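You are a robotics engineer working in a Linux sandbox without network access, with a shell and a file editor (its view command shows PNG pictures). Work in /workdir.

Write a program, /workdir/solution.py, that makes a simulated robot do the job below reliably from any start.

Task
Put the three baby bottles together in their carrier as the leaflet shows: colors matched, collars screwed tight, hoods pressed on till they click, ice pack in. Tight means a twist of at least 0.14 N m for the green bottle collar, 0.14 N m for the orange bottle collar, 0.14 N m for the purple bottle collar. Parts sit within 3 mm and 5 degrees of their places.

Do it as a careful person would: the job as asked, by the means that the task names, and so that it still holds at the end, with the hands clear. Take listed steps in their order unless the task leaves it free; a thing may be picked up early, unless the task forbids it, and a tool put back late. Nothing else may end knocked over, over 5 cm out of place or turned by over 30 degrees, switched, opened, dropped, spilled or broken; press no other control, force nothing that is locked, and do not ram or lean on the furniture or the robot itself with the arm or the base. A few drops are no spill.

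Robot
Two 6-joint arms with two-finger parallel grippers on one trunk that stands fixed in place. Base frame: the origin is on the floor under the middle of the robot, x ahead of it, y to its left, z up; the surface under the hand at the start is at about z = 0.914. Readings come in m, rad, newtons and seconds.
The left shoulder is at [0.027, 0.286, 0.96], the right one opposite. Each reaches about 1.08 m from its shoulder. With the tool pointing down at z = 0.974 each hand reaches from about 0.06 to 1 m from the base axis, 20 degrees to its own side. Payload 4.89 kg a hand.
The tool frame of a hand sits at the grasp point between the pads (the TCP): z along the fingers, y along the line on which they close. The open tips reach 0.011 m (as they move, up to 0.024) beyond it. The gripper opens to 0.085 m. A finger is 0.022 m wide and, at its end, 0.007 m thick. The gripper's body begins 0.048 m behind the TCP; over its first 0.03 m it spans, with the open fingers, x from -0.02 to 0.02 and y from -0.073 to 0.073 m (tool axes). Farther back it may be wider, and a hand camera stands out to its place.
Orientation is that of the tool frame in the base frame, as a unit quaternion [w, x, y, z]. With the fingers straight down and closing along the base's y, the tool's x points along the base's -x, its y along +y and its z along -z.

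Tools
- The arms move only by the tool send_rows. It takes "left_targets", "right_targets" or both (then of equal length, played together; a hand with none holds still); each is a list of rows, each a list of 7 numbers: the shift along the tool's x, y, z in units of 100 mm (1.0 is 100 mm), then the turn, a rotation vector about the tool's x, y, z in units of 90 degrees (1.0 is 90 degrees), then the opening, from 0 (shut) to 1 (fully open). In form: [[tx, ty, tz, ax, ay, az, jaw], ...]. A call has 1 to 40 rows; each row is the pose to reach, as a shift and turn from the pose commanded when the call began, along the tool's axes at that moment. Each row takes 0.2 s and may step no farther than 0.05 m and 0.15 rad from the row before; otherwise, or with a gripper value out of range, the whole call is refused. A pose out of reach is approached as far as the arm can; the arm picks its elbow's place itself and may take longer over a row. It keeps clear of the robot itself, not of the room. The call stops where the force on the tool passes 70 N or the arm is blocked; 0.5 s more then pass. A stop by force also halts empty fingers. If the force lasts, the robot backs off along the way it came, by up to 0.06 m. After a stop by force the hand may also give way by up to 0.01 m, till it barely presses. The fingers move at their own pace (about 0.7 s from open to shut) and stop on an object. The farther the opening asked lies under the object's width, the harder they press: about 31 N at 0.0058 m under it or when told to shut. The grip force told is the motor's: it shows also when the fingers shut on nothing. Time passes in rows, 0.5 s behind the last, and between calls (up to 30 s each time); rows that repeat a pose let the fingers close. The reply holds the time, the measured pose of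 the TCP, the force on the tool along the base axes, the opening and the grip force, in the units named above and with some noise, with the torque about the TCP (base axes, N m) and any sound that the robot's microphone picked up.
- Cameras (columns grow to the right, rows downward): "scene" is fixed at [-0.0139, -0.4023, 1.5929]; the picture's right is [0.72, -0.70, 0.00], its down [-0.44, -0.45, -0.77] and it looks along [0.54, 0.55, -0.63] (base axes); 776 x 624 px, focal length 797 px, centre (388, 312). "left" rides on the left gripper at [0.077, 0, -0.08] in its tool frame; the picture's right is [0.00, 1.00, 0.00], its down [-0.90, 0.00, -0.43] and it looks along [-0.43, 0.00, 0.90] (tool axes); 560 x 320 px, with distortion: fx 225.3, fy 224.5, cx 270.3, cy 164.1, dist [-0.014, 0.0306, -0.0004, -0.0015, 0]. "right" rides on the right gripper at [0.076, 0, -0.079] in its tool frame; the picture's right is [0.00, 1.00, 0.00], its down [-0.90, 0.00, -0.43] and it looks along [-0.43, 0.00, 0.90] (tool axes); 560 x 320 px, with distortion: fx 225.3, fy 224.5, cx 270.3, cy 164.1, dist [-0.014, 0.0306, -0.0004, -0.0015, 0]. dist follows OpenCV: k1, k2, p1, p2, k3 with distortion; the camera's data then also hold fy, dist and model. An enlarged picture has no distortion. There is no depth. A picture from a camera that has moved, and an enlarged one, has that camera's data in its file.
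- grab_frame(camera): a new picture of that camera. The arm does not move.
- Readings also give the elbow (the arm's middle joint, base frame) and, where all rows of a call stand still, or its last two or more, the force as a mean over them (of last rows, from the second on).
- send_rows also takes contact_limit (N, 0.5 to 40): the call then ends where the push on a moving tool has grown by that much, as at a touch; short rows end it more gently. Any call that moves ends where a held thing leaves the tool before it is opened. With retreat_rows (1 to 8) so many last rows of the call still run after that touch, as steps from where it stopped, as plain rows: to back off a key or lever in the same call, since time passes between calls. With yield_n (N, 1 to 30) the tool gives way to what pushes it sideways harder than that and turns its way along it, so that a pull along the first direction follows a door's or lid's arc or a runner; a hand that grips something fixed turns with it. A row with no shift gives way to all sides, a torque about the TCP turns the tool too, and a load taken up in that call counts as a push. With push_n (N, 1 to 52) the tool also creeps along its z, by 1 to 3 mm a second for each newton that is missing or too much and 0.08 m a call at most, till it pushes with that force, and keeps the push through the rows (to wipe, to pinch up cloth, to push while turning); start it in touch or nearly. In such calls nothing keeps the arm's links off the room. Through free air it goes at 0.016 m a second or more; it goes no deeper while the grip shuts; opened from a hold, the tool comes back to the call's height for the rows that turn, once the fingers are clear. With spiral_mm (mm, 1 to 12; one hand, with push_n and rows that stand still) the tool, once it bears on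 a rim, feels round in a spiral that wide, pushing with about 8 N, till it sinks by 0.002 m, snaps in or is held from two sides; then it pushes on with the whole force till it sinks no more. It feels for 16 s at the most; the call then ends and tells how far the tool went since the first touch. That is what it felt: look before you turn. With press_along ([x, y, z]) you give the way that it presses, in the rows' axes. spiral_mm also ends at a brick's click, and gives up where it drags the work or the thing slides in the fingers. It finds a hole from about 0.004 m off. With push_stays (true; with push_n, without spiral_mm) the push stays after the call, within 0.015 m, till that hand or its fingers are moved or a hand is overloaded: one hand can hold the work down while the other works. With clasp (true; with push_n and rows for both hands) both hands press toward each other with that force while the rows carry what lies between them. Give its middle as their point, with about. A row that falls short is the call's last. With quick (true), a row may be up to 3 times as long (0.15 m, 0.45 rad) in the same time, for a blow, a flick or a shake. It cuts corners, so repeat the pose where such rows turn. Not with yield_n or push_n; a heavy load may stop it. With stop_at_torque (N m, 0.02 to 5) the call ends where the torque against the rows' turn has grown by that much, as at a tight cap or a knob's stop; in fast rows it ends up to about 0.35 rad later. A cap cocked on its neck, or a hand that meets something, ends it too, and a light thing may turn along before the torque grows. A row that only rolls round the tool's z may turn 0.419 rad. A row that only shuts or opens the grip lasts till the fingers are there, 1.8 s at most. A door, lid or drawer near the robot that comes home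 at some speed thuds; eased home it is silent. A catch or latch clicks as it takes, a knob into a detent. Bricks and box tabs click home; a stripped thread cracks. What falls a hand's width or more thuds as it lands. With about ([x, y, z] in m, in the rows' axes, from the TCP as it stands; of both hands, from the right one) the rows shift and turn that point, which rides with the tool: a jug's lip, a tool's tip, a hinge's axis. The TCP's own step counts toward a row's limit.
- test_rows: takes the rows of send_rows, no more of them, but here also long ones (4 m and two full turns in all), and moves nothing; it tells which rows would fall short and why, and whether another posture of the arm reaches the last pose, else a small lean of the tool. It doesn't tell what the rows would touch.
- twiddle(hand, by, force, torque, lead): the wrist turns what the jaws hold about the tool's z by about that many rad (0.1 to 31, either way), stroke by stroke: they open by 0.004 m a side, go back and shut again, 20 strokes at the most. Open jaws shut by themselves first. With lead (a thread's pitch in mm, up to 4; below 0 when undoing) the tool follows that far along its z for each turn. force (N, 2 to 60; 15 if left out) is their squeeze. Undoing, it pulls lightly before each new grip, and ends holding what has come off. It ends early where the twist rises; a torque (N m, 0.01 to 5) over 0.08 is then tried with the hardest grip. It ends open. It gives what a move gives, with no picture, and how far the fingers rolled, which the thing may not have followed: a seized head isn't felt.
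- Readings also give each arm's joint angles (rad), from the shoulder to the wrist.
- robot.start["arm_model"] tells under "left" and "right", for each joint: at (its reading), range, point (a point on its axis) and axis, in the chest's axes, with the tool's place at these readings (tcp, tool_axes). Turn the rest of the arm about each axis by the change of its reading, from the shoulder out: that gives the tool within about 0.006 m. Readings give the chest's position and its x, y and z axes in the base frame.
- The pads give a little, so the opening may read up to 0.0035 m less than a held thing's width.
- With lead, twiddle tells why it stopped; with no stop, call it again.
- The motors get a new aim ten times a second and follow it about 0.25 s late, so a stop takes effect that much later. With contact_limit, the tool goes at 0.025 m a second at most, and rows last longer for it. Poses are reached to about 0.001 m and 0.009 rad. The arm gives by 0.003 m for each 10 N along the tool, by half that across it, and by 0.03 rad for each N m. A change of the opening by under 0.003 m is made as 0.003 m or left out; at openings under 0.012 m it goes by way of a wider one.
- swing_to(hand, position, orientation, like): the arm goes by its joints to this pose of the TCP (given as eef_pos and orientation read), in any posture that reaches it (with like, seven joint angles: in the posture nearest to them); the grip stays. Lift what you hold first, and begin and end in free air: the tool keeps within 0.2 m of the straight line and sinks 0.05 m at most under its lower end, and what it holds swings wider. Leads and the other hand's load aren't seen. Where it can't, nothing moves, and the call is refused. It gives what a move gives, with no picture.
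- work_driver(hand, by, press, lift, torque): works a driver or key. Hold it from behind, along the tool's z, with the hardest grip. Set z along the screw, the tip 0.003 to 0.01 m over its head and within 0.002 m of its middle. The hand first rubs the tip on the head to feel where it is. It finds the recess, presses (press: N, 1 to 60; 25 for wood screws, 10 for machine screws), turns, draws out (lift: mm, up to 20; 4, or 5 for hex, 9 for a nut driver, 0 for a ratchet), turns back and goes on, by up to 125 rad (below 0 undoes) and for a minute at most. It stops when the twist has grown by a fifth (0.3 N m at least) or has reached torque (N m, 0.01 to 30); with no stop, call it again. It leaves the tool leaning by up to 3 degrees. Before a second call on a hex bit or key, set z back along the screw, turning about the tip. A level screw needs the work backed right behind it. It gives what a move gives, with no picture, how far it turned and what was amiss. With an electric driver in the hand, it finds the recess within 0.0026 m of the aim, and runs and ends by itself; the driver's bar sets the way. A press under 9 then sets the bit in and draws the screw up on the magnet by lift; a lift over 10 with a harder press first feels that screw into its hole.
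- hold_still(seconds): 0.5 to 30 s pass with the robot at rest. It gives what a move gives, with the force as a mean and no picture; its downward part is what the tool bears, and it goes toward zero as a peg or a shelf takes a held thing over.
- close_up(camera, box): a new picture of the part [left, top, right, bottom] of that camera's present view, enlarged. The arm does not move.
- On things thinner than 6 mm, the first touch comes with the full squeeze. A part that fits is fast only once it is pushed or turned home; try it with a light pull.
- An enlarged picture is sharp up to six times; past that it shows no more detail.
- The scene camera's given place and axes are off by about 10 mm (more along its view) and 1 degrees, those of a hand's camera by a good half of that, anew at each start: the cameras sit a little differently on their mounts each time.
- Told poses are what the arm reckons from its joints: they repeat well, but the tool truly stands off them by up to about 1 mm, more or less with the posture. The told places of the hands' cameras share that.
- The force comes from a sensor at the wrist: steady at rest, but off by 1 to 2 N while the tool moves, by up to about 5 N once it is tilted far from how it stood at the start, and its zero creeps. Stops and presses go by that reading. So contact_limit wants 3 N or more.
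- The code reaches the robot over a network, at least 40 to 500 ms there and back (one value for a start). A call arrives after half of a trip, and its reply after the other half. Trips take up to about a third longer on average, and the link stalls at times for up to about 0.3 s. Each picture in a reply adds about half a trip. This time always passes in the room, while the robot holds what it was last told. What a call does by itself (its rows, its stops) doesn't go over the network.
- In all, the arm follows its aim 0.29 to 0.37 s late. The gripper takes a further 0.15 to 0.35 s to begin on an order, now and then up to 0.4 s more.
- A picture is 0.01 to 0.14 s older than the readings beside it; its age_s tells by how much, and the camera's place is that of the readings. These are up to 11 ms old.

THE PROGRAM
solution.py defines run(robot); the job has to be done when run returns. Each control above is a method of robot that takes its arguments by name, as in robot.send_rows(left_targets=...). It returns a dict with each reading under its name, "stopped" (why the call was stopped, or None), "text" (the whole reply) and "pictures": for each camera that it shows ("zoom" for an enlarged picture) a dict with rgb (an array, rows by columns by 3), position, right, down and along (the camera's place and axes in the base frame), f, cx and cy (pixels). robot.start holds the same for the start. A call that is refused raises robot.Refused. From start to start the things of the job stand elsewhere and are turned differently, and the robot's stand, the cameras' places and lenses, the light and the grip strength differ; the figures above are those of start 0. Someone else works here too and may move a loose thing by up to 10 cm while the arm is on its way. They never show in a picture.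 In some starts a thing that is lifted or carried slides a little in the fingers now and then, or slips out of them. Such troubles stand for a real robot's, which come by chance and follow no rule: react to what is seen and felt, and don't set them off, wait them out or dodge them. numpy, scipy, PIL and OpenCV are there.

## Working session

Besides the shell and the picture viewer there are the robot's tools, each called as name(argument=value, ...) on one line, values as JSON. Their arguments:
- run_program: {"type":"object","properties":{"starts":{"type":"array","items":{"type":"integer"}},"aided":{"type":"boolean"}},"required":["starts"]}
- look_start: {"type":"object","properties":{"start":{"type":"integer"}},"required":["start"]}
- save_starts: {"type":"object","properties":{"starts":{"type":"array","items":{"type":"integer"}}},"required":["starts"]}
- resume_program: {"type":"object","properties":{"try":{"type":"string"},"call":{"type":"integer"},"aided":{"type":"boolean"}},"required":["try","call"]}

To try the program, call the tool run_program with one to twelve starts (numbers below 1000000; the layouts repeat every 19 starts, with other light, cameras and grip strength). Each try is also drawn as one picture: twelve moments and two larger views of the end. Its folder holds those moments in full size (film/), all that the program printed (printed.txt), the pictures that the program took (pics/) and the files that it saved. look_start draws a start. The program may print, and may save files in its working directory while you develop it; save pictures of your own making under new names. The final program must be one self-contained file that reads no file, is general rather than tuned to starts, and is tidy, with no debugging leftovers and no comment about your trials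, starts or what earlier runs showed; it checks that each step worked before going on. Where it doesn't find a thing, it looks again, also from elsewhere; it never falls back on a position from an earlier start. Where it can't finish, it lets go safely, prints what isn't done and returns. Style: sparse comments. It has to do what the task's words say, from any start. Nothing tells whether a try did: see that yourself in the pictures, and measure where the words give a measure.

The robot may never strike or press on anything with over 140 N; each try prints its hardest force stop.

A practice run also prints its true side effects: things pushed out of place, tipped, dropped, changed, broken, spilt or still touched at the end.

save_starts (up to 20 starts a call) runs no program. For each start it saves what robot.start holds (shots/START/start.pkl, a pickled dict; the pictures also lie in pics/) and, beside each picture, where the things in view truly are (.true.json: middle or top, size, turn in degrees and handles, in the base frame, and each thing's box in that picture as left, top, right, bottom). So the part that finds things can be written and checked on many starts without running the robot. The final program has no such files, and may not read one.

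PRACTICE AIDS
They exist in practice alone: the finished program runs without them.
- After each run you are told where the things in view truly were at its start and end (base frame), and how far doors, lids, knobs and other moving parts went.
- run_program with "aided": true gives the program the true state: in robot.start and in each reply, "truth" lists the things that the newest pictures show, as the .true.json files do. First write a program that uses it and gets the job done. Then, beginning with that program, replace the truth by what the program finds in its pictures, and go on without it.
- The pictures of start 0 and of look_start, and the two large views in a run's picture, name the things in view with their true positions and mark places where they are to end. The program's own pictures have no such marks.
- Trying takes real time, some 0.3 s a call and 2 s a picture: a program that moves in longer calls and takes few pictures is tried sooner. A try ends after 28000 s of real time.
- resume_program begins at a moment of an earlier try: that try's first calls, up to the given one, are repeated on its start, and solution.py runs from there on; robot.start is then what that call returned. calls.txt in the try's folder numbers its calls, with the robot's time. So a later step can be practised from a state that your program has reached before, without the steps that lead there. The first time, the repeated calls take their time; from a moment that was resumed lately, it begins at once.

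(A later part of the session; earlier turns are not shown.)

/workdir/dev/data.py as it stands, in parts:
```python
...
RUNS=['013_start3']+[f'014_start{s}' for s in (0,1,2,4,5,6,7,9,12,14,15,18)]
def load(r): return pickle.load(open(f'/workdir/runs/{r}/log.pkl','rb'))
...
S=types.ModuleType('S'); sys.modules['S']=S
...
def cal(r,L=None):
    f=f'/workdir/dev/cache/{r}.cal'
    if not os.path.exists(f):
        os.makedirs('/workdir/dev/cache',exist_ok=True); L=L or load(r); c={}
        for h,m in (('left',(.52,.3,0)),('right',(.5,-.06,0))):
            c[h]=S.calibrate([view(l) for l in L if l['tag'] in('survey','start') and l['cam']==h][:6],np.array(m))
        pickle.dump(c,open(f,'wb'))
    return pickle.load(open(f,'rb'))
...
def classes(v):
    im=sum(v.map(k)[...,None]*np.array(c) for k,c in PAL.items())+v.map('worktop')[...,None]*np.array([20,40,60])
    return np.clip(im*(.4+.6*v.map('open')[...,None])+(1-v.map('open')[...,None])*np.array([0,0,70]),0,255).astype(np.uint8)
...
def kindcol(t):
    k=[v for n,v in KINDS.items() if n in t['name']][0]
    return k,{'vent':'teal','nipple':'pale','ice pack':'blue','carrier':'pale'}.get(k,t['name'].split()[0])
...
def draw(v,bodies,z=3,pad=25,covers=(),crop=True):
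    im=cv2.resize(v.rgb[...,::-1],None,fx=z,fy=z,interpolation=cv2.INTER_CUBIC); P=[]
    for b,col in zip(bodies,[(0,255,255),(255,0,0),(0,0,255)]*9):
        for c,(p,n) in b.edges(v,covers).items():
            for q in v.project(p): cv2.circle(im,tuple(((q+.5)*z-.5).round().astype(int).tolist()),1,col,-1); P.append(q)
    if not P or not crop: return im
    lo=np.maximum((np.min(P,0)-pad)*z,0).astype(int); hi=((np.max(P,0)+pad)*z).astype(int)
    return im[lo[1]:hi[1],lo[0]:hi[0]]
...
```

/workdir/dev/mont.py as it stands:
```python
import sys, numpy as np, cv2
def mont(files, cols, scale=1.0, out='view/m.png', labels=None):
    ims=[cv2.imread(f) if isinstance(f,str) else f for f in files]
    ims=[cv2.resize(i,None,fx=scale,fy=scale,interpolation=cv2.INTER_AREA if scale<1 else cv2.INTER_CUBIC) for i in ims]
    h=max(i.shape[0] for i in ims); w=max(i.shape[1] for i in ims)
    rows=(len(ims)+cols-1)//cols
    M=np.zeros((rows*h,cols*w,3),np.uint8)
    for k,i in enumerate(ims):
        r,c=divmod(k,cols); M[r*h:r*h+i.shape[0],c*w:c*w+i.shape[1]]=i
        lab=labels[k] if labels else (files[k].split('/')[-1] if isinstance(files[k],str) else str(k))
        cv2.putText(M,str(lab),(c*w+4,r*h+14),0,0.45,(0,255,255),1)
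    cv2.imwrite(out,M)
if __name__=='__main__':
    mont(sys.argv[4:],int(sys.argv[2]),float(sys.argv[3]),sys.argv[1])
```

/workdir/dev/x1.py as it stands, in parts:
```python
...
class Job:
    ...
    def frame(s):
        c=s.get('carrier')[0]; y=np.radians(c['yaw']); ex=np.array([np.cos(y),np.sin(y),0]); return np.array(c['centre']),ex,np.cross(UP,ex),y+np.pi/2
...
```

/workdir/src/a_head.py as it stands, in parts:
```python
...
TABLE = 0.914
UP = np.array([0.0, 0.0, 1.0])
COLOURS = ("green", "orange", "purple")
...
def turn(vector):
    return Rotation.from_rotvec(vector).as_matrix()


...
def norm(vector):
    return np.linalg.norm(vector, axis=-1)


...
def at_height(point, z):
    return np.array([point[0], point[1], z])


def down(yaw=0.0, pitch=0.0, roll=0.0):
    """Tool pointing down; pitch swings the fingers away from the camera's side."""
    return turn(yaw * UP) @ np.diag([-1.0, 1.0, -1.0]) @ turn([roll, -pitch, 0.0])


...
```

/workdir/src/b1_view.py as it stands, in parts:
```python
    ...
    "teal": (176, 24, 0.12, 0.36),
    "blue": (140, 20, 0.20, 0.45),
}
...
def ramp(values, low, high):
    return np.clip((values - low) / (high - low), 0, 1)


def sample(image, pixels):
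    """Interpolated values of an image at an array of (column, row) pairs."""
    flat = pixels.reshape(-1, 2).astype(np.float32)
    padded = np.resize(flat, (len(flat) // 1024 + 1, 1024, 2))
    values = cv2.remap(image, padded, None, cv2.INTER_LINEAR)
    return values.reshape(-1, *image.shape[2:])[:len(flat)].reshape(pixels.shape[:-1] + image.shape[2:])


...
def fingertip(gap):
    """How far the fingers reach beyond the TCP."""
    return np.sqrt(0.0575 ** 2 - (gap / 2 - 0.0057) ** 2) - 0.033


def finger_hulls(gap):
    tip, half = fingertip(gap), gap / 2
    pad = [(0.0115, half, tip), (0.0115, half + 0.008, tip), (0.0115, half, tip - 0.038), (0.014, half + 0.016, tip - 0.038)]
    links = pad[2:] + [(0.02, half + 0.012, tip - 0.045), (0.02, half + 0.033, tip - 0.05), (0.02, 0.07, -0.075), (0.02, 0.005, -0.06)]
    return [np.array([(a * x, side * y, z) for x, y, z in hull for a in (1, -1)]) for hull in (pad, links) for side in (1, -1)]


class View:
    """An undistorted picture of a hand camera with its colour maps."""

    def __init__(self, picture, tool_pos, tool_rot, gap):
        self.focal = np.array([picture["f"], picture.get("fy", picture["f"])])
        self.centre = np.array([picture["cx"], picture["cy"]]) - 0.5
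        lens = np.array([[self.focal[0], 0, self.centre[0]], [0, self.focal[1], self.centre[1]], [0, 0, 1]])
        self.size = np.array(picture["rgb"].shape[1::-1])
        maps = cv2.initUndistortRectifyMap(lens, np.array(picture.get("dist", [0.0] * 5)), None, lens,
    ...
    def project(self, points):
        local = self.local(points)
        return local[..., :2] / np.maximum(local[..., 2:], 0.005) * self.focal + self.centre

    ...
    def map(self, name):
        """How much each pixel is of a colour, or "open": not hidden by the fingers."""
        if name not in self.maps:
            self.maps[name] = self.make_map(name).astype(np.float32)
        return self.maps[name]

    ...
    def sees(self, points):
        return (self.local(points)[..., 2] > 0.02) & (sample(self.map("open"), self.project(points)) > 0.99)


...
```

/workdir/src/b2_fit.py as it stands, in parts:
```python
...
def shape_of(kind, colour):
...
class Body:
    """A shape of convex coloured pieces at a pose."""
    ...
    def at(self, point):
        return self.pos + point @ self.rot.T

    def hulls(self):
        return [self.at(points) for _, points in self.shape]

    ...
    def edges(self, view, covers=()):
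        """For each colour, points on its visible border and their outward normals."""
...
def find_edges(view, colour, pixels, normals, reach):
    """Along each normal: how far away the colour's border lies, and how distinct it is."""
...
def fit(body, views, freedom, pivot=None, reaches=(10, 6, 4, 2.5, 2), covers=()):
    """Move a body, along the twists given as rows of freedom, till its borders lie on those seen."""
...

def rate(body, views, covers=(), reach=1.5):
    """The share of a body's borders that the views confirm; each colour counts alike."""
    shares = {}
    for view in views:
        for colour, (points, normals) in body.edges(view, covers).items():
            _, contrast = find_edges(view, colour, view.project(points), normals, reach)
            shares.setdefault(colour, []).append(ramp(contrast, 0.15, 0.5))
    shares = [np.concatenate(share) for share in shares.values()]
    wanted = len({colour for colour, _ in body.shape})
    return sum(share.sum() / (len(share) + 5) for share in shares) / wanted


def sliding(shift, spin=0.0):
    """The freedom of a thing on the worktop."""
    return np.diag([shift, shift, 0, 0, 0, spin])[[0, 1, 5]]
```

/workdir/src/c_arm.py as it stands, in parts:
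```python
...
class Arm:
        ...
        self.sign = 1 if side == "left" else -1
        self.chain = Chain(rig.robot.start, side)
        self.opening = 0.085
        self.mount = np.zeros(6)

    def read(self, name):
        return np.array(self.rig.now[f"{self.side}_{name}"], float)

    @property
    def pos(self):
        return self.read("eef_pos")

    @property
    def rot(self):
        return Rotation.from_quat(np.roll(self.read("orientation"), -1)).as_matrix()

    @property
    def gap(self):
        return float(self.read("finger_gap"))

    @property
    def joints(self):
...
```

```bash
cd /workdir; cat > src/b3_search.py <<'E'
def blobs(view, colour):
    """Middle and diagonal, in pixels, of each patch of a colour."""
    mask = (view.map(colour) * view.map("open") > 0.5).astype(np.uint8)
    stats = cv2.connectedComponentsWithStats(mask)[2][1:]
    return [(np.array([x + (w - 1) / 2, y + (h - 1) / 2]), np.hypot(w, h)) for x, y, w, h, area in stats if area >= 12]


def inside(point, area):
    return np.all((point[:2] > area[0]) & (point[:2] < area[1]))


def guesses(rests, colour, views, area):
    """Bodies, in each way of resting, that would explain a patch of colour in some view."""
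    for view in views:
        for (middle, size), rest in product(blobs(view, colour), rests):
            core = np.mean([rest.at(points.mean(0)) for name, points in rest.shape if name == colour], 0)
            aim = view.hit(middle, core[2])
            if not inside(aim, area):
                continue
            body = Body(rest.shape, rest.pos + aim - core, rest.rot)
            border = body.edges(view).get(colour)
            if border is None:
                continue
            pixels = view.project(border[0])
            if 0.6 < size / max(norm(np.ptp(pixels, axis=0)), 1) < 1.35:
                body.pos = body.pos + aim - view.hit((pixels.min(0) + pixels.max(0)) / 2, core[2])
                body.score = rate(body, [view], reach=4)
                yield body


def worktop_share(body, views):
    """How much bare worktop shows where a body's coloured pieces would hide it."""
    shares = []
    for view in views:
        for colour, (points, normals) in body.edges(view).items():
            if colour != "pale" or len({name for name, _ in body.shape}) == 1:
                shares.append(sample(view.map("worktop"), view.project(points) - 1.5 * normals))
    return np.concatenate(shares).mean() if shares else 1.0


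def search(rests, colour, views, freedom, area=WORK_AREA, tries=12):
    """The bodies that fit the views, best first."""
    tried, found = [], []
    for guess in sorted(guesses(rests, colour, views, area), key=lambda body: -body.score):
        if guess.score < 0.2 or len(tried) == tries:
            break
        if any(norm(guess.pos - other.pos) < 0.008 and np.allclose(guess.rot, other.rot) for other in tried):
            continue
        tried.append(guess)
        witnesses = [view for view in views if np.mean(view.sees(np.concatenate(guess.hulls()))) > 0.5]
        if len(witnesses) >= 2:
            body = fit(guess, witnesses, freedom, guess.middle, reaches=(7, 4, 2.5))
            body.score -= worktop_share(body, witnesses)
            found.append(body)
    return sorted(found, key=lambda body: -body.score)


def resting(shape, rotations, floor=TABLE):
    """A shape standing on a floor in each of the rotations."""
    bodies = [Body(shape, np.zeros(3), rot) for rot in rotations]
    for body in bodies:
        body.pos = (floor - np.concatenate(body.hulls())[:, 2].min()) * UP
    return bodies


def headings(count, span=2 * np.pi):
    return [turn(UP * span * i / count) for i in range(count)]


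E
python - <<'E'
s=open('/workdir/src/b2_fit.py').read()
s=s.replace('''    def hulls(self):
''','''    @property
    def middle(self):
        return self.at(UP * max(points[:, 2].max() for _, points in self.shape) / 2)

    def hulls(self):
''')
open('/workdir/src/b2_fit.py','w').write(s)
E
cd dev; cat > t_search.py <<'E'
from data import *
import collections
from t_kin import truth
import os; os.chdir('/workdir')
E=collections.defaultdict(list)
for r in RUNS[:int(sys.argv[1])]:
    L=load(r); C=cal(r,L); ls=[l for l in L if l['tag'] in('survey','start') and l['cam']!='scene'][:12]; vs=[view(l,C) for l in ls]
    T=list({(t['name'],tuple(t['centre'])):t for l in ls for t in l['truth']}.values()); t0=time.time()
    for kind,col in [(k,c) for k in('bottle','collar','hood') for c in S.COLOURS]+[('vent','teal'),('nipple','pale'),('ice pack','blue'),('carrier','orange')]:
        t1=time.time(); sh=S.shape_of(kind,col); rots={'ice pack':S.headings(8,np.pi),'carrier':S.headings(18)}.get(kind,[np.eye(3)])
        rests=S.resting(sh,rots,.928 if kind=='vent' else .914)
        if kind=='vent': rests[0].shape=sh[1:]
        F=S.search(rests,col,vs,S.sliding(.02,.3*(len(rots)>1)))
        tt=[t for t in T if kindcol(t)[0]==kind and (kindcol(t)[1]==col or kind=='carrier')]
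        d=lambda f:min([np.linalg.norm((f.pos-t['centre'])[:2]) for t in tt]+[1])
        good=[max([f.score for f in F if np.linalg.norm((f.pos-t['centre'])[:2])<.004]+[-1]) for t in tt]; bad=max([f.score for f in F if d(f)>.004]+[-1])
        if tt:
            E[kind].append((min(good),bad,min(good)-bad,time.time()-t1))
            if min(good)<bad+.15: print(r,kind,col,good,[(round(f.score,2),round(d(f),3)) for f in F][:6])
    print(r,round(time.time()-t0,1),end='; ')
print()
for k,e in E.items(): e=np.array(e); print(k,len(e),'good',np.percentile(e[:,0],[0,50]),'bad',np.percentile(e[:,1],[50,100]),'margin',e[:,2].min().round(2),'t',e[:,3].mean().round(1))
E
cd ..; python dev/t_search.py 13
```

```text
013_start3 collar green [np.float32(0.96972424)] [(np.float32(0.97), np.float64(0.0)), (np.float32(0.9), np.float64(0.186)), (np.float32(0.89), np.float64(0.185)), (np.float32(0.89), np.float64(0.185)), (np.float32(0.24), np.float64(0.255)), (np.float32(0.24), np.float64(0.142))]
013_start3 collar purple [np.float32(0.98188406)] [(np.float32(0.98), np.float64(0.001)), (np.float32(0.83), np.float64(0.202)), (np.float32(0.83), np.float64(0.202)), (np.float32(0.83), np.float64(0.202)), (np.float32(0.83), np.float64(0.202)), (np.float32(0.1), np.float64(0.284))]
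013_start3 5.6; 014_start0 collar green [np.float32(0.98349833)] [(np.float32(0.98), np.float64(0.001)), (np.float32(0.9), np.float64(0.134)), (np.float32(0.89), np.float64(0.134)), (np.float32(0.89), np.float64(0.135)), (np.float32(0.22), np.float64(0.206)), (np.float32(0.21), np.float64(0.199))]
014_start0 collar purple [np.float32(0.98422056)] [(np.float32(0.98), np.float64(0.001)), (np.float32(0.91), np.float64(0.104)), (np.float32(0.91), np.float64(0.105)), (np.float32(0.9), np.float64(0.104)), (np.float32(0.19), np.float64(0.225)), (np.float32(0.16), np.float64(0.208))]
014_start0 5.9; 014_start1 collar green [np.float32(0.98349833)] [(np.float32(0.98), np.float64(0.001)), (np.float32(0.9), np.float64(0.105)), (np.float32(0.89), np.float64(0.105)), (np.float32(0.89), np.float64(0.105)), (np.float32(0.17), np.float64(0.261)), (np.float32(0.15), np.float64(0.276))]
014_start1 collar purple [np.float32(0.98038965)] [(np.float32(0.98), np.float64(0.0)), (np.float32(0.91), np.float64(0.119)), (np.float32(0.9), np.float64(0.116)), (np.float32(0.14), np.float64(0.214)), (np.float32(0.13), np.float64(0.242)), (np.float32(-0.06), np.float64(0.503))]
014_start1 5.2; 014_start2 collar green [np.float32(0.98355263)] [(np.float32(0.98), np.float64(0.001)), (np.float32(0.93), np.float64(0.132)), (np.float32(0.92), np.float64(0.132)), (np.float32(0.19), np.float64(0.154)), (np.float32(0.19), np.float64(0.156)), (np.float32(0.14), np.float64(0.383))]
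014_start2 collar orange [np.float32(0.98125404)] [(np.float32(0.98), np.float64(0.001)), (np.float32(0.86), np.float64(0.19)), (np.float32(0.86), np.float64(0.19)), (np.float32(0.85), np.float64(0.19)), (np.float32(-0.2), np.float64(0.501)), (np.float32(-0.22), np.float64(0.501))]
014_start2 collar purple [np.float32(0.9833887)] [(np.float32(0.98), np.float64(0.001)), (np.float32(0.9), np.float64(0.171)), (np.float32(0.9), np.float64(0.171)), (np.float32(-0.18), np.float64(0.2)), (np.float32(-0.26), np.float64(0.457)), (np.float32(-0.59), np.float64(0.543))]
014_start2 6.0; 014_start4 collar green [np.float32(0.9820144)] [(np.float32(0.98), np.float64(0.001)), (np.float32(0.92), np.float64(0.193)), (np.float32(0.91), np.float64(0.193)), (np.float32(0.25), np.float64(0.147)), (np.float32(0.25), np.float64(0.15)), (np.float32(0.23), np.float64(0.138))]
014_start4 collar purple [np.float32(0.98402554)] [(np.float32(0.98), np.float64(0.0)), (np.float32(0.89), np.float64(0.237)), (np.float32(0.88), np.float64(0.236)), (np.float32(0.13), np.float64(0.213)), (np.float32(0.12), np.float64(0.188)), (np.float32(-0.11), np.float64(0.222))]
014_start4 ice pack blue [np.float32(0.6157033)] [(np.float32(0.79), np.float64(0.014)), (np.float32(0.77), np.float64(0.005)), (np.float32(0.77), np.float64(0.004)), (np.float32(0.76), np.float64(0.022)), (np.float32(0.67), np.float64(0.004)), (np.float32(0.62), np.float64(0.004))]
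014_start4 5.9; 014_start5 collar green [np.float32(0.97795606)] [(np.float32(0.98), np.float64(0.001)), (np.float32(0.91), np.float64(0.134)), (np.float32(0.91), np.float64(0.134)), (np.float32(0.13), np.float64(0.281)), (np.float32(0.12), np.float64(0.384)), (np.float32(0.08), np.float64(0.275))]
014_start5 collar purple [np.float32(0.9836808)] [(np.float32(0.98), np.float64(0.001)), (np.float32(0.88), np.float64(0.18)), (np.float32(0.88), np.float64(0.18)), (np.float32(0.17), np.float64(0.211)), (np.float32(0.14), np.float64(0.216)), (np.float32(-0.11), np.float64(0.215))]
014_start5 ice pack blue [np.float32(0.7553885)] [(np.float32(0.76), np.float64(0.002)), (np.float32(0.74), np.float64(0.002)), (np.float32(0.74), np.float64(0.002)), (np.float32(0.74), np.float64(0.002)), (np.float32(0.61), np.float64(0.008)), (np.float32(0.48), np.float64(0.001))]
014_start5 5.8; 014_start6 collar green [np.float32(0.98381877)] [(np.float32(0.98), np.float64(0.001)), (np.float32(0.92), np.float64(0.12)), (np.float32(0.91), np.float64(0.12)), (np.float32(0.15), np.float64(0.341)), (np.float32(0.15), np.float64(0.28)), (np.float32(0.14), np.float64(0.303))]
014_start6 collar orange [np.float32(0.9337039)] [(np.float32(0.93), np.float64(0.0)), (np.float32(0.93), np.float64(0.0)), (np.float32(0.82), np.float64(0.314)), (np.float32(0.82), np.float64(0.314)), (np.float32(0.03), np.float64(0.272)), (np.float32(-0.19), np.float64(0.525))]
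014_start6 collar purple [np.float32(0.9830132)] [(np.float32(0.98), np.float64(0.0)), (np.float32(0.89), np.float64(0.084)), (np.float32(0.87), np.float64(0.086)), (np.float32(0.23), np.float64(0.381)), (np.float32(0.2), np.float64(0.217)), (np.float32(0.17), np.float64(0.232))]
014_start6 6.0; 014_start7 collar green [np.float32(0.98194945)] [(np.float32(0.98), np.float64(0.002)), (np.float32(0.92), np.float64(0.092)), (np.float32(0.91), np.float64(0.092)), (np.float32(0.22), np.float64(0.158)), (np.float32(0.22), np.float64(0.159)), (np.float32(0.19), np.float64(0.356))]
014_start7 collar orange [np.float32(0.97037387)] [(np.float32(0.97), np.float64(0.001)), (np.float32(0.97), np.float64(0.001)), (np.float32(0.84), np.float64(0.34)), (np.float32(0.82), np.float64(0.34)), (np.float32(0.03), np.float64(0.29)), (np.float32(-0.23), np.float64(0.281))]
014_start7 collar purple [np.float32(0.98397434)] [(np.float32(0.98), np.float64(0.001)), (np.float32(0.98), np.float64(0.001)), (np.float32(0.87), np.float64(0.095)), (np.float32(0.87), np.float64(0.095)), (np.float32(0.18), np.float64(0.252)), (np.float32(0.17), np.float64(0.189))]
014_start7 5.7; 014_start9 collar green [np.float32(0.9833887)] [(np.float32(0.98), np.float64(0.001)), (np.float32(0.91), np.float64(0.127)), (np.float32(0.91), np.float64(0.127)), (np.float32(0.9), np.float64(0.127)), (np.float32(0.9), np.float64(0.127)), (np.float32(0.23), np.float64(0.097))]
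014_start9 collar orange [np.float32(0.98045444)] [(np.float32(0.98), np.float64(0.001)), (np.float32(0.98), np.float64(0.001)), (np.float32(0.85), np.float64(0.319)), (np.float32(0.8), np.float64(0.318)), (np.float32(0.8), np.float64(0.318)), (np.float32(0.08), np.float64(0.404))]
014_start9 collar purple [np.float32(0.98368096)] [(np.float32(0.98), np.float64(0.001)), (np.float32(0.98), np.float64(0.0)), (np.float32(0.86), np.float64(0.166)), (np.float32(0.85), np.float64(0.166)), (np.float32(0.17), np.float64(0.207)), (np.float32(0.16), np.float64(0.203))]
014_start9 5.6; 014_start12 collar green [np.float32(0.98205715)] [(np.float32(0.98), np.float64(0.001)), (np.float32(0.9), np.float64(0.108)), (np.float32(0.89), np.float64(0.108)), (np.float32(0.89), np.float64(0.108)), (np.float32(0.23), np.float64(0.408)), (np.float32(0.21), np.float64(0.162))]
014_start12 collar purple [np.float32(0.98370636)] [(np.float32(0.98), np.float64(0.001)), (np.float32(0.92), np.float64(0.149)), (np.float32(0.91), np.float64(0.148)), (np.float32(0.91), np.float64(0.148)), (np.float32(0.21), np.float64(0.19)), (np.float32(0.2), np.float64(0.211))]
014_start12 6.0; 014_start14 collar green [np.float32(0.96627903)] [(np.float32(0.97), np.float64(0.001)), (np.float32(0.92), np.float64(0.146)), (np.float32(0.92), np.float64(0.146)), (np.float32(0.91), np.float64(0.146)), (np.float32(0.2), np.float64(0.155)), (np.float32(0.19), np.float64(0.139))]
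014_start14 collar orange [np.float32(0.84492576)] [(np.float32(0.86), np.float64(0.364)), (np.float32(0.84), np.float64(0.002)), (np.float32(0.84), np.float64(0.002)), (np.float32(0.83), np.float64(0.364)), (np.float32(0.04), np.float64(0.242)), (np.float32(-0.06), np.float64(0.519))]
014_start14 collar purple [np.float32(0.9760411)] [(np.float32(0.98), np.float64(0.001)), (np.float32(0.89), np.float64(0.107)), (np.float32(0.89), np.float64(0.106)), (np.float32(0.89), np.float64(0.106)), (np.float32(0.14), np.float64(0.207)), (np.float32(-0.17), np.float64(0.519))]
014_start14 5.2; 014_start15 collar green [np.float32(0.97411215)] [(np.float32(0.97), np.float64(0.001)), (np.float32(0.93), np.float64(0.122)), (np.float32(0.91), np.float64(0.122)), (np.float32(0.21), np.float64(0.11)), (np.float32(0.2), np.float64(0.106)), (np.float32(0.19), np.float64(0.244))]
014_start15 collar orange [np.float32(0.97269624)] [(np.float32(0.97), np.float64(0.0)), (np.float32(0.86), np.float64(0.198)), (np.float32(0.83), np.float64(0.198)), (np.float32(0.82), np.float64(0.198)), (np.float32(0.81), np.float64(0.198)), (np.float32(-0.14), np.float64(0.511))]
014_start15 collar purple [np.float32(0.9842021)] [(np.float32(0.98), np.float64(0.0)), (np.float32(0.9), np.float64(0.201)), (np.float32(0.89), np.float64(0.203)), (np.float32(0.12), np.float64(0.213)), (np.float32(-0.26), np.float64(0.538)), (np.float32(-0.29), np.float64(0.551))]
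014_start15 hood orange [np.float32(0.96268654)] [(np.float32(0.96), np.float64(0.001)), (np.float32(0.84), np.float64(0.197)), (np.float32(0.84), np.float64(0.197)), (np.float32(-0.18), np.float64(0.563)), (np.float32(-0.23), np.float64(0.555)), (np.float32(-0.37), np.float64(0.545))]
014_start15 5.4; 014_start18 collar green [np.float32(0.9820448)] [(np.float32(0.98), np.float64(0.0)), (np.float32(0.88), np.float64(0.138)), (np.float32(0.87), np.float64(0.138)), (np.float32(0.87), np.float64(0.138)), (np.float32(0.24), np.float64(0.193)), (np.float32(0.2), np.float64(0.211))]
014_start18 collar orange [np.float32(0.891068)] [(np.float32(0.89), np.float64(0.001)), (np.float32(0.89), np.float64(0.001)), (np.float32(0.89), np.float64(0.001)), (np.float32(0.89), np.float64(0.001)), (np.float32(0.8), np.float64(0.335)), (np.float32(0.8), np.float64(0.335))]
014_start18 collar purple [np.float32(0.9695854)] [(np.float32(0.97), np.float64(0.001)), (np.float32(0.86), np.float64(0.197)), (np.float32(0.86), np.float64(0.197)), (np.float32(0.72), np.float64(0.199)), (np.float32(0.15), np.float64(0.205)), (np.float32(0.15), np.float64(0.23))]
014_start18 ice pack blue [np.float32(0.5271888)] [(np.float32(0.53), np.float64(0.002)), (np.float32(0.52), np.float64(0.004)), (np.float32(0.5), np.float64(0.002)), (np.float32(0.48), np.float64(0.002)), (np.float32(0.37), np.float64(0.007)), (np.float32(0.27), np.float64(0.025))]
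014_start18 5.8; 
bottle 39 good [0.37 0.63] bad [0.09 0.24] margin 0.28 t 0.6
collar 39 good [0.84 0.98] bad [0.89 0.93] margin -0.01 t 0.2
hood 26 good [0.96 0.98] bad [0.67 0.84] margin 0.12 t 0.2
vent 13 good [0.84 0.94] bad [-0.18  0.08] margin 0.76 t 0.2
nipple 13 good [0.64 0.74] bad [0.41 0.5 ] margin 0.22 t 0.4
ice pack 13 good [0.53 0.63] bad [0.28 0.79] margin -0.17 t 0.2
carrier 13 good [0.72 0.87] bad [0.27 0.47] margin 0.37 t 2.0
```

```bash
cd /workdir; python - <<'E'
s=open('/workdir/src/b2_fit.py').read()
s=s.replace('''def rate(body, views, covers=(), reach=1.5):''','''def rate(body, views, covers=(), slack=1.5):''')
s=s.replace('''            _, contrast = find_edges(view, colour, view.project(points), normals, reach)
            shares.setdefault(colour, []).append(ramp(contrast, 0.15, 0.5))''','''            offsets, contrast = find_edges(view, colour, view.project(points), normals, 2 * slack)
            shares.setdefault(colour, []).append(ramp(contrast, 0.15, 0.5) * np.exp(-(offsets / slack) ** 2))''')
s=s.replace("return sum(share.sum() / (len(share) + 5) for share in shares) / wanted","return float(sum(share.sum() / (len(share) + 5) for share in shares) / wanted)")
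open('/workdir/src/b2_fit.py','w').write(s)
s=open('/workdir/src/b3_search.py').read()
s=s.replace("reach=4)","slack=3)")
open('/workdir/src/b3_search.py','w').write(s)
s=open('/workdir/dev/t_search.py').read()
s=s.replace("print(r,kind,col,good,[(round(f.score,2),round(d(f),3)) for f in F][:6])","print(r,kind,col,np.array(good),np.array([(f.score,d(f)*1e3) for f in F][:4]).ravel())").replace("    print(r,round(time.time()-t0,1),end='; ')\n","")
open('/workdir/dev/t_search.py','w').write(s)
E
python dev/t_search.py 13; cd dev; python -c "
from data import *
ims=[]
for r in ('014_start4','014_start18'):
    L=load(r); C=cal(r,L); t=[t for t in L[2]['truth'] if 'ice' in t['name']][0]
    for l in [l for l in L if l['tag']=='survey' and l['cam']=='left'][1:]:
        v=view(l,C); b=body(t)
        if b.edges(v): a=draw(v,[b],z=3,pad=8); v.rgb=classes(v)[...,::-1]; ims+=[a,draw(v,[b],z=3,pad=8)]
mont(ims[:12],4,1,'/workdir/view/m.png')
"
```

```text
013_start3 collar green [0.81] [  0.81   0.43   0.7  185.27   0.68 185.25   0.63 185.68]
014_start0 collar green [0.81] [  0.81   1.15   0.68 133.94   0.66 134.03   0.65 134.52]
014_start2 collar green [0.83] [  0.83   1.38   0.73 131.82   0.72 132.02   0.12 153.94]
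014_start2 collar orange [0.81] [  0.81   1.05   0.68 189.58   0.66 189.56   0.66 189.81]
014_start4 collar green [0.82] [  0.82   0.6    0.69 193.44   0.69 193.47   0.17 147.05]
014_start4 ice pack blue [-1] [ 0.66 14.39  0.55  4.26  0.38  6.17]
014_start5 collar green [0.81] [  0.81   1.42   0.68 133.93   0.68 134.03   0.05 281.1 ]
014_start6 collar green [0.83] [  0.83   0.55   0.71 120.14   0.69 119.96   0.13 325.32]
014_start7 collar green [0.83] [  0.83   1.64   0.69  92.05   0.69  91.79   0.13 355.7 ]
014_start12 collar green [0.81] [  0.81   1.08   0.67 108.06   0.67 108.08   0.65 108.44]
014_start12 collar purple [0.81] [  0.81   0.92   0.67 147.96   0.66 147.94   0.6  149.39]
014_start14 collar green [0.76] [  0.76   0.98   0.68 145.8    0.68 145.75   0.63 145.61]
014_start14 collar orange [0.7] [  0.7    1.61   0.7    1.61   0.59 364.08   0.59 364.39]
014_start14 collar purple [0.77] [  0.77   1.2    0.63 106.09   0.63 106.19   0.62 106.84]
014_start15 collar green [0.8] [  0.8    0.6    0.71 121.99   0.68 121.78   0.14 110.08]
014_start15 collar purple [0.82] [  0.82   0.25   0.73 200.98   0.53 202.72  -0.75 637.9 ]
014_start18 collar green [0.79] [  0.79   0.19   0.65 137.59   0.65 137.59   0.63 137.92]
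014_start18 collar orange [0.72] [  0.72   1.05   0.72   1.06   0.6  334.79   0.6  334.84]
014_start18 ice pack blue [0.42] [ 0.43  4.34  0.42  1.53  0.41  1.77  0.12 25.48]

bottle 39 good [0.24 0.52] bad [-0.3   0.07] margin 0.26 t 0.3
collar 39 good [0.7  0.83] bad [0.66 0.73] margin 0.08 t 0.2
hood 26 good [0.82 0.9 ] bad [0.42 0.59] margin 0.31 t 0.1
vent 13 good [0.72 0.88] bad [-1.  -0.1] margin 0.83 t 0.1
nipple 13 good [0.43 0.64] bad [0.24 0.3 ] margin 0.28 t 0.4
ice pack 13 good [-1.    0.56] bad [-1.    0.66] margin -1.66 t 0.2
carrier 13 good [0.57 0.7 ] bad [0.16 0.26] margin 0.4 t 1.7
```

View /workdir/view/m.png

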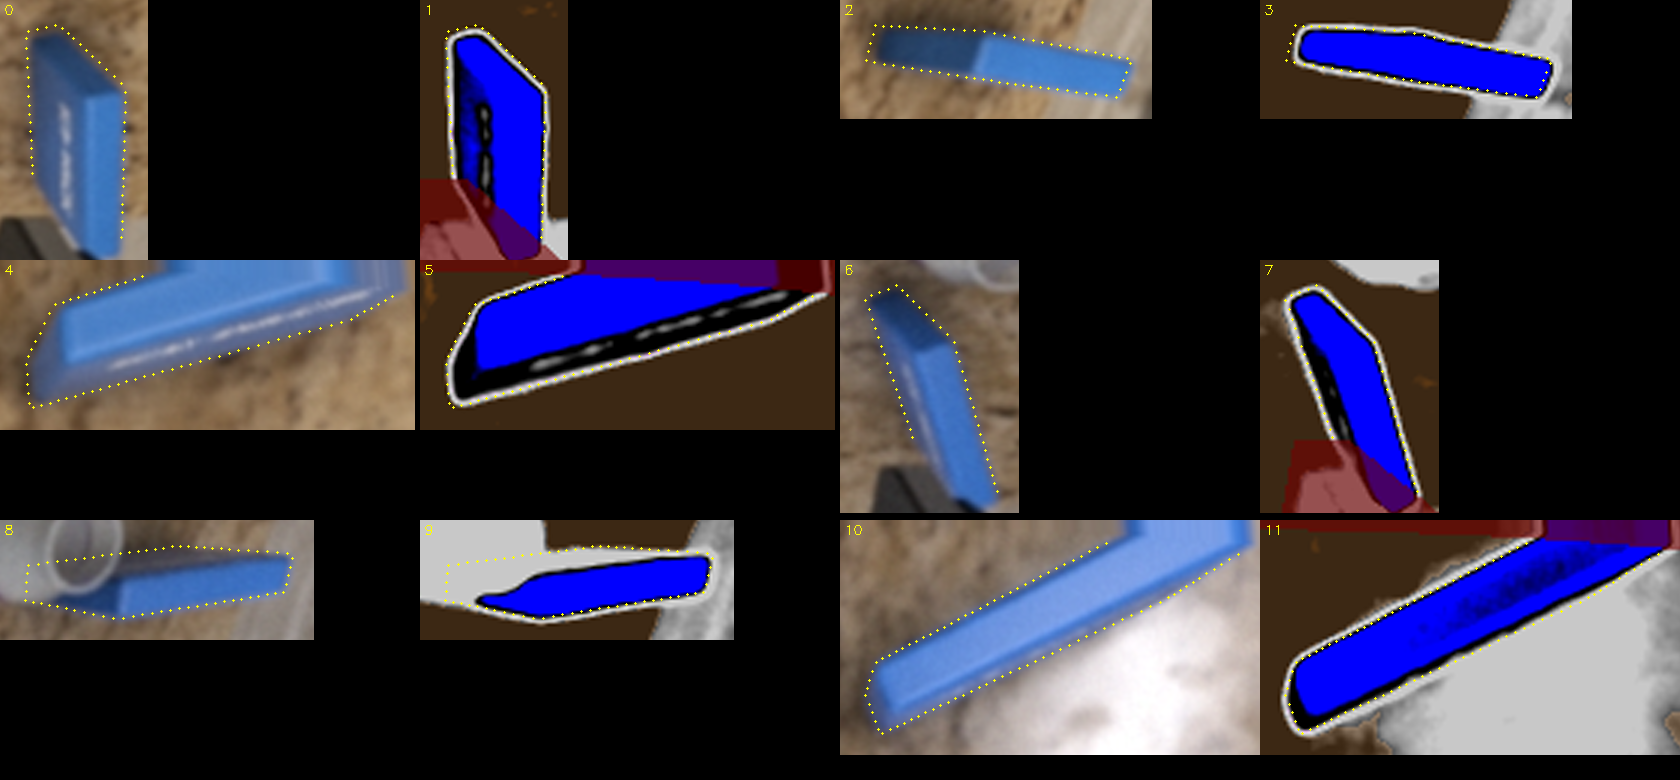

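```bash
cd /workdir; python - <<'E'
s=open('src/b1_view.py').read()
s=s.replace('"blue": (140, 20, 0.20, 0.45)','"blue": (126, 42, 0.10, 0.28)')
a=s.index('def finger_hulls'); b=s.index('class View')
s=s[:a]+'''def finger_hulls(gap):
    """Convex pieces of the fingers and their links, in the tool frame."""
    tip, half = fingertip(gap), gap / 2
    pad = [(half, tip), (half + 0.0075, tip), (half, tip - 0.038), (half + 0.015, tip - 0.038)]
    outer = pad[2:] + [(half + 0.032, tip - 0.048), (0.068, -0.064), (0.068, -0.08), (0.03, -0.08)]
    inner = [(half + 0.002, tip - 0.044), (half + 0.014, tip - 0.044), (0.02, -0.075), (0.005, -0.07)]
    return [np.array([(x, side * y, z) for y, z in hull for x in (width, -width)])
            for hull, width in ((pad, 0.0115), (outer, 0.014), (inner, 0.02)) for side in (1, -1)]


'''+s[b:]
open('src/b1_view.py','w').write(s)
E
python dev/t_search.py 13 | grep -v collar; cd dev; cat > t_after.py <<'E'
from data import *
import collections
E=collections.defaultdict(list); SE=dict(bottle=.006,vent=.031,nipple=.118,collar=.1055,hood=.1224); ims=[]
for r in RUNS:
    L=load(r); C=cal(r,L)
    for l in L:
        tg=l['tag'].split()
        if tg[0] in('after',):
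            v=view(l,C); car=[t for t in l['truth'] if 'carrier' in t['name']]
            if not car: continue
            cf=S.fit(body(car[0]),[v],S.sliding(.01,.1)); w=cf.at(np.array([.078*(S.COLOURS.index(tg[-1])-1),-.016,SE[tg[1]]]))
            sh=S.shape_of(tg[1],dict(vent='teal',nipple='pale').get(tg[1],tg[-1]))
            if tg[1] in('vent',): sh=sh[1:]
            f=S.fit(S.Body(sh,w,np.eye(3)),[v],S.sliding(.003),reaches=(5,3,2)); 
            teal=S.sample(v.map('teal'),v.project(S.at_height(w,1.033)+np.array([[a,b,0] for a in(-.01,0,.01) for b in(-.01,0,.01)]))).mean()
            E[tg[1]].append((S.norm(f.pos-w)*1e3,f.score,cf.score,teal))
            if r=='014_start9' and tg[-1]=='orange':
                im=draw(v,[f,cf],z=1,crop=False); im[cv2.morphologyEx(v.map('open'),cv2.MORPH_GRADIENT,np.ones((2,2)))>0]=(0,0,255); ims.append(im)
for k,e in E.items():
    e=np.array(e); print(f'{k:8}',len(e),'min',e.min(0),'med',np.median(e,0),'max',e.max(0))
mont(ims[:4],2,1.4,'/workdir/view/m.png')
E
python t_after.py
```

```text
014_start4 ice pack blue [0.8] [0.8  4.78 0.8  3.38 0.79 4.48 0.79 3.25]

bottle 39 good [0.24 0.52] bad [-0.3   0.07] margin 0.26 t 0.2
hood 26 good [0.82 0.89] bad [0.42 0.56] margin 0.34 t 0.1
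vent 13 good [0.72 0.88] bad [-1.  -0.1] margin 0.82 t 0.1
nipple 13 good [0.43 0.64] bad [0.24 0.3 ] margin 0.19 t 0.3
ice pack 13 good [0.66 0.78] bad [-0.17  0.8 ] margin -0.0 t 0.2
carrier 13 good [0.57 0.7 ] bad [0.16 0.26] margin 0.39 t 1.5
bottle   38 min [0.06 0.21 0.63 0.  ] med [0.9  0.4  0.74 0.  ] max [1.58 0.47 0.78 0.  ]
vent     35 min [0.32 0.78 0.64 1.  ] med [1.26 0.83 0.72 1.  ] max [2.19 0.87 0.75 1.  ]
nipple   35 min [0.38 0.09 0.59 0.  ] med [1.18 0.33 0.72 0.  ] max [2.78 0.44 0.77 0.  ]
collar   35 min [0.39 0.53 0.6  0.  ] med [1.21 0.72 0.72 0.  ] max [2.28 0.78 0.76 0.  ]
hood     22 min [0.16 0.58 0.68 0.  ] med [0.91 0.63 0.7  0.  ] max [1.84 0.66 0.74 0.  ]
```

View /workdir/view/m.png

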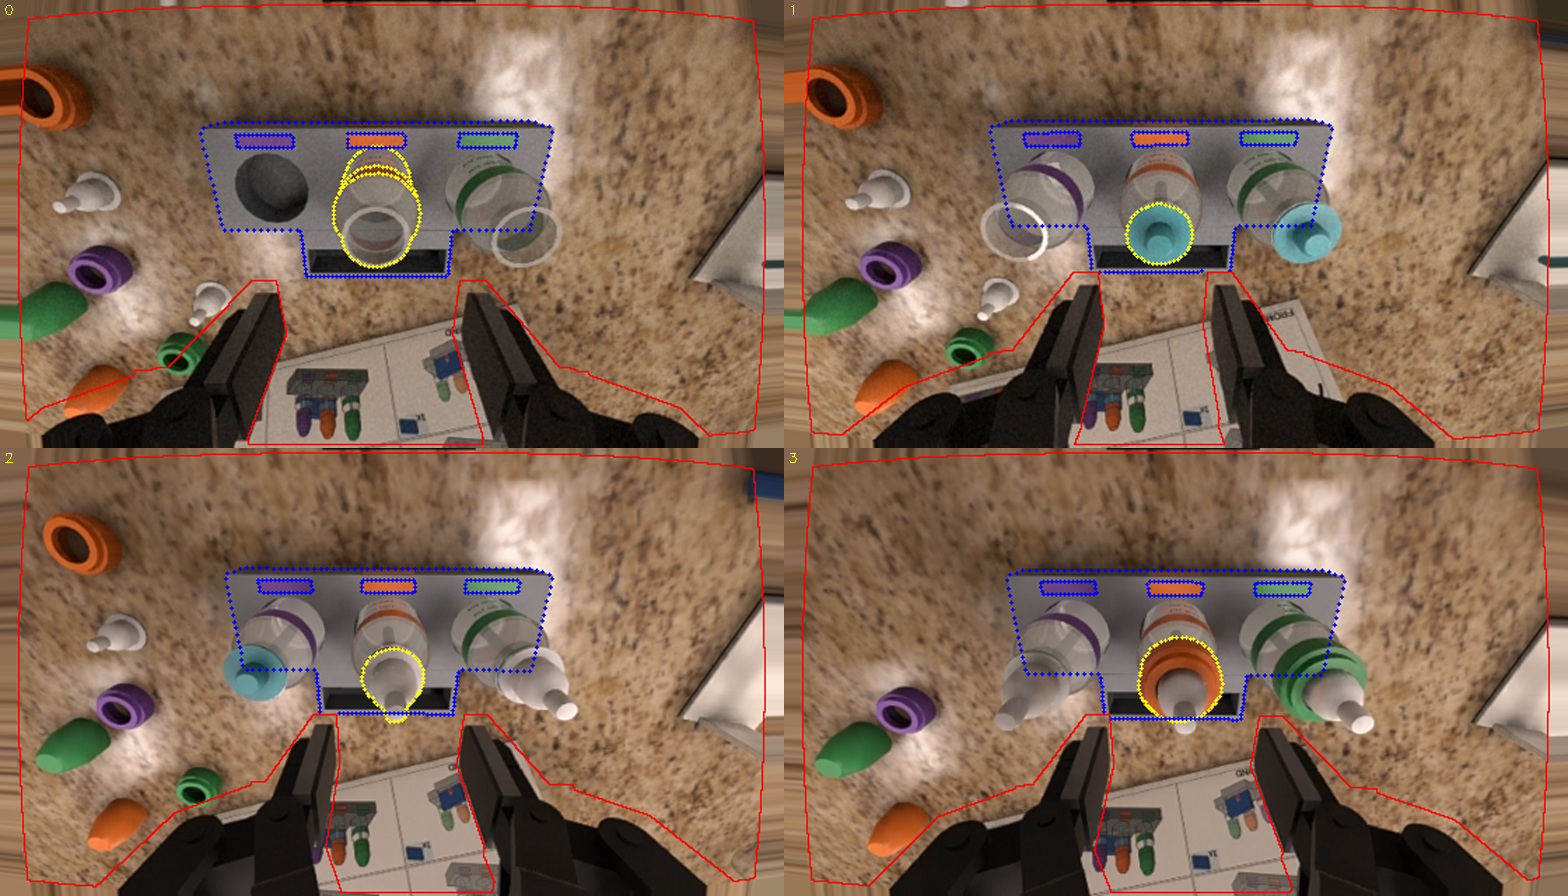

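```bash
cd /workdir/dev; cat > t_ice.py <<'E'
from data import *
from itertools import combinations
def pts(h): return np.concatenate([np.linspace(a,b,9) for a,b in combinations(h,2)])
Z=np.array([.92,1.003,1.017,1.0194,1.0195,1.035,1.0594,1.0767,1.0813,1.0814]); Rr=np.array([26,26,18,18,22.5,22.5,22,15.1,11.8,-50])/1e3
body_=np.array([(.0375*np.cos(a),.0425*np.sin(a),z) for a in np.arange(0,6.3,.3) for z in(-.078,-.12)])
for depth in (.012,.02):
  print('depth',depth)
  for p in (0,.1,.2,.3,.4,.5,.6):
    row=[]
    for x0 in (0,.01,.015,.02,.025,.03,.035,.039):
        g=.028; R=S.down(0,-p); tip=np.array([x0,.0625,.994-depth]); tcp=tip-R[:,2]*S.fingertip(g)
        P=tcp+np.concatenate([pts(h) for h in S.finger_hulls(g)]+[body_])@R.T
        row.append(min((np.hypot(P[:,0]-c,P[:,1])-np.interp(P[:,2],Z,Rr)).min() for c in(-.078,0,.078))*1e3)
    print(p,np.array(row).round(1))
E
python t_ice.py
```

```text
depth 0.012
0 [-17.6 -19.5 -20.8 -15.8 -10.8  -5.9  -0.9   3.1]
0.1 [-20.9 -17.7 -13.3  -8.4  -3.5   1.3  -0.7  -4.7]
0.2 [-19.5 -10.9  -6.4  -1.7   1.1  -3.9  -8.9 -12.9]
0.3 [-13.5  -4.9  -0.6  -2.2  -7.2 -12.2 -17.2 -20.5]
0.4 [ -8.   -2.2  -7.2 -12.2 -17.  -21.9 -22.  -20. ]
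0.5 [ -3.5 -13.2 -18.  -21.4 -21.1 -21.5 -21.8 -19.4]
0.6 [-14.  -20.  -21.6 -21.7 -20.4 -20.6 -19.7 -21.4]
depth 0.02
0 [-17.8 -21.3 -21.2 -16.2 -11.2  -6.2  -1.2   2.8]
0.1 [-21.3 -18.3 -13.4  -8.6  -3.7   1.2  -1.2  -5.2]
0.2 [-20.4 -11.1  -6.6  -1.9  -0.6  -5.6 -10.6 -14.6]
0.3 [-13.7  -5.1  -0.8  -4.9  -9.9 -14.9 -19.8 -21.1]
0.4 [ -8.2  -5.4 -10.4 -15.4 -19.2 -22.1 -22.2 -20.1]
0.5 [ -6.1 -16.1 -20.8 -21.5 -21.2 -21.7 -21.9 -20. ]
0.6 [-14.3 -21.1 -21.7 -21.8 -20.6 -20.7 -20.9 -21.8]
```

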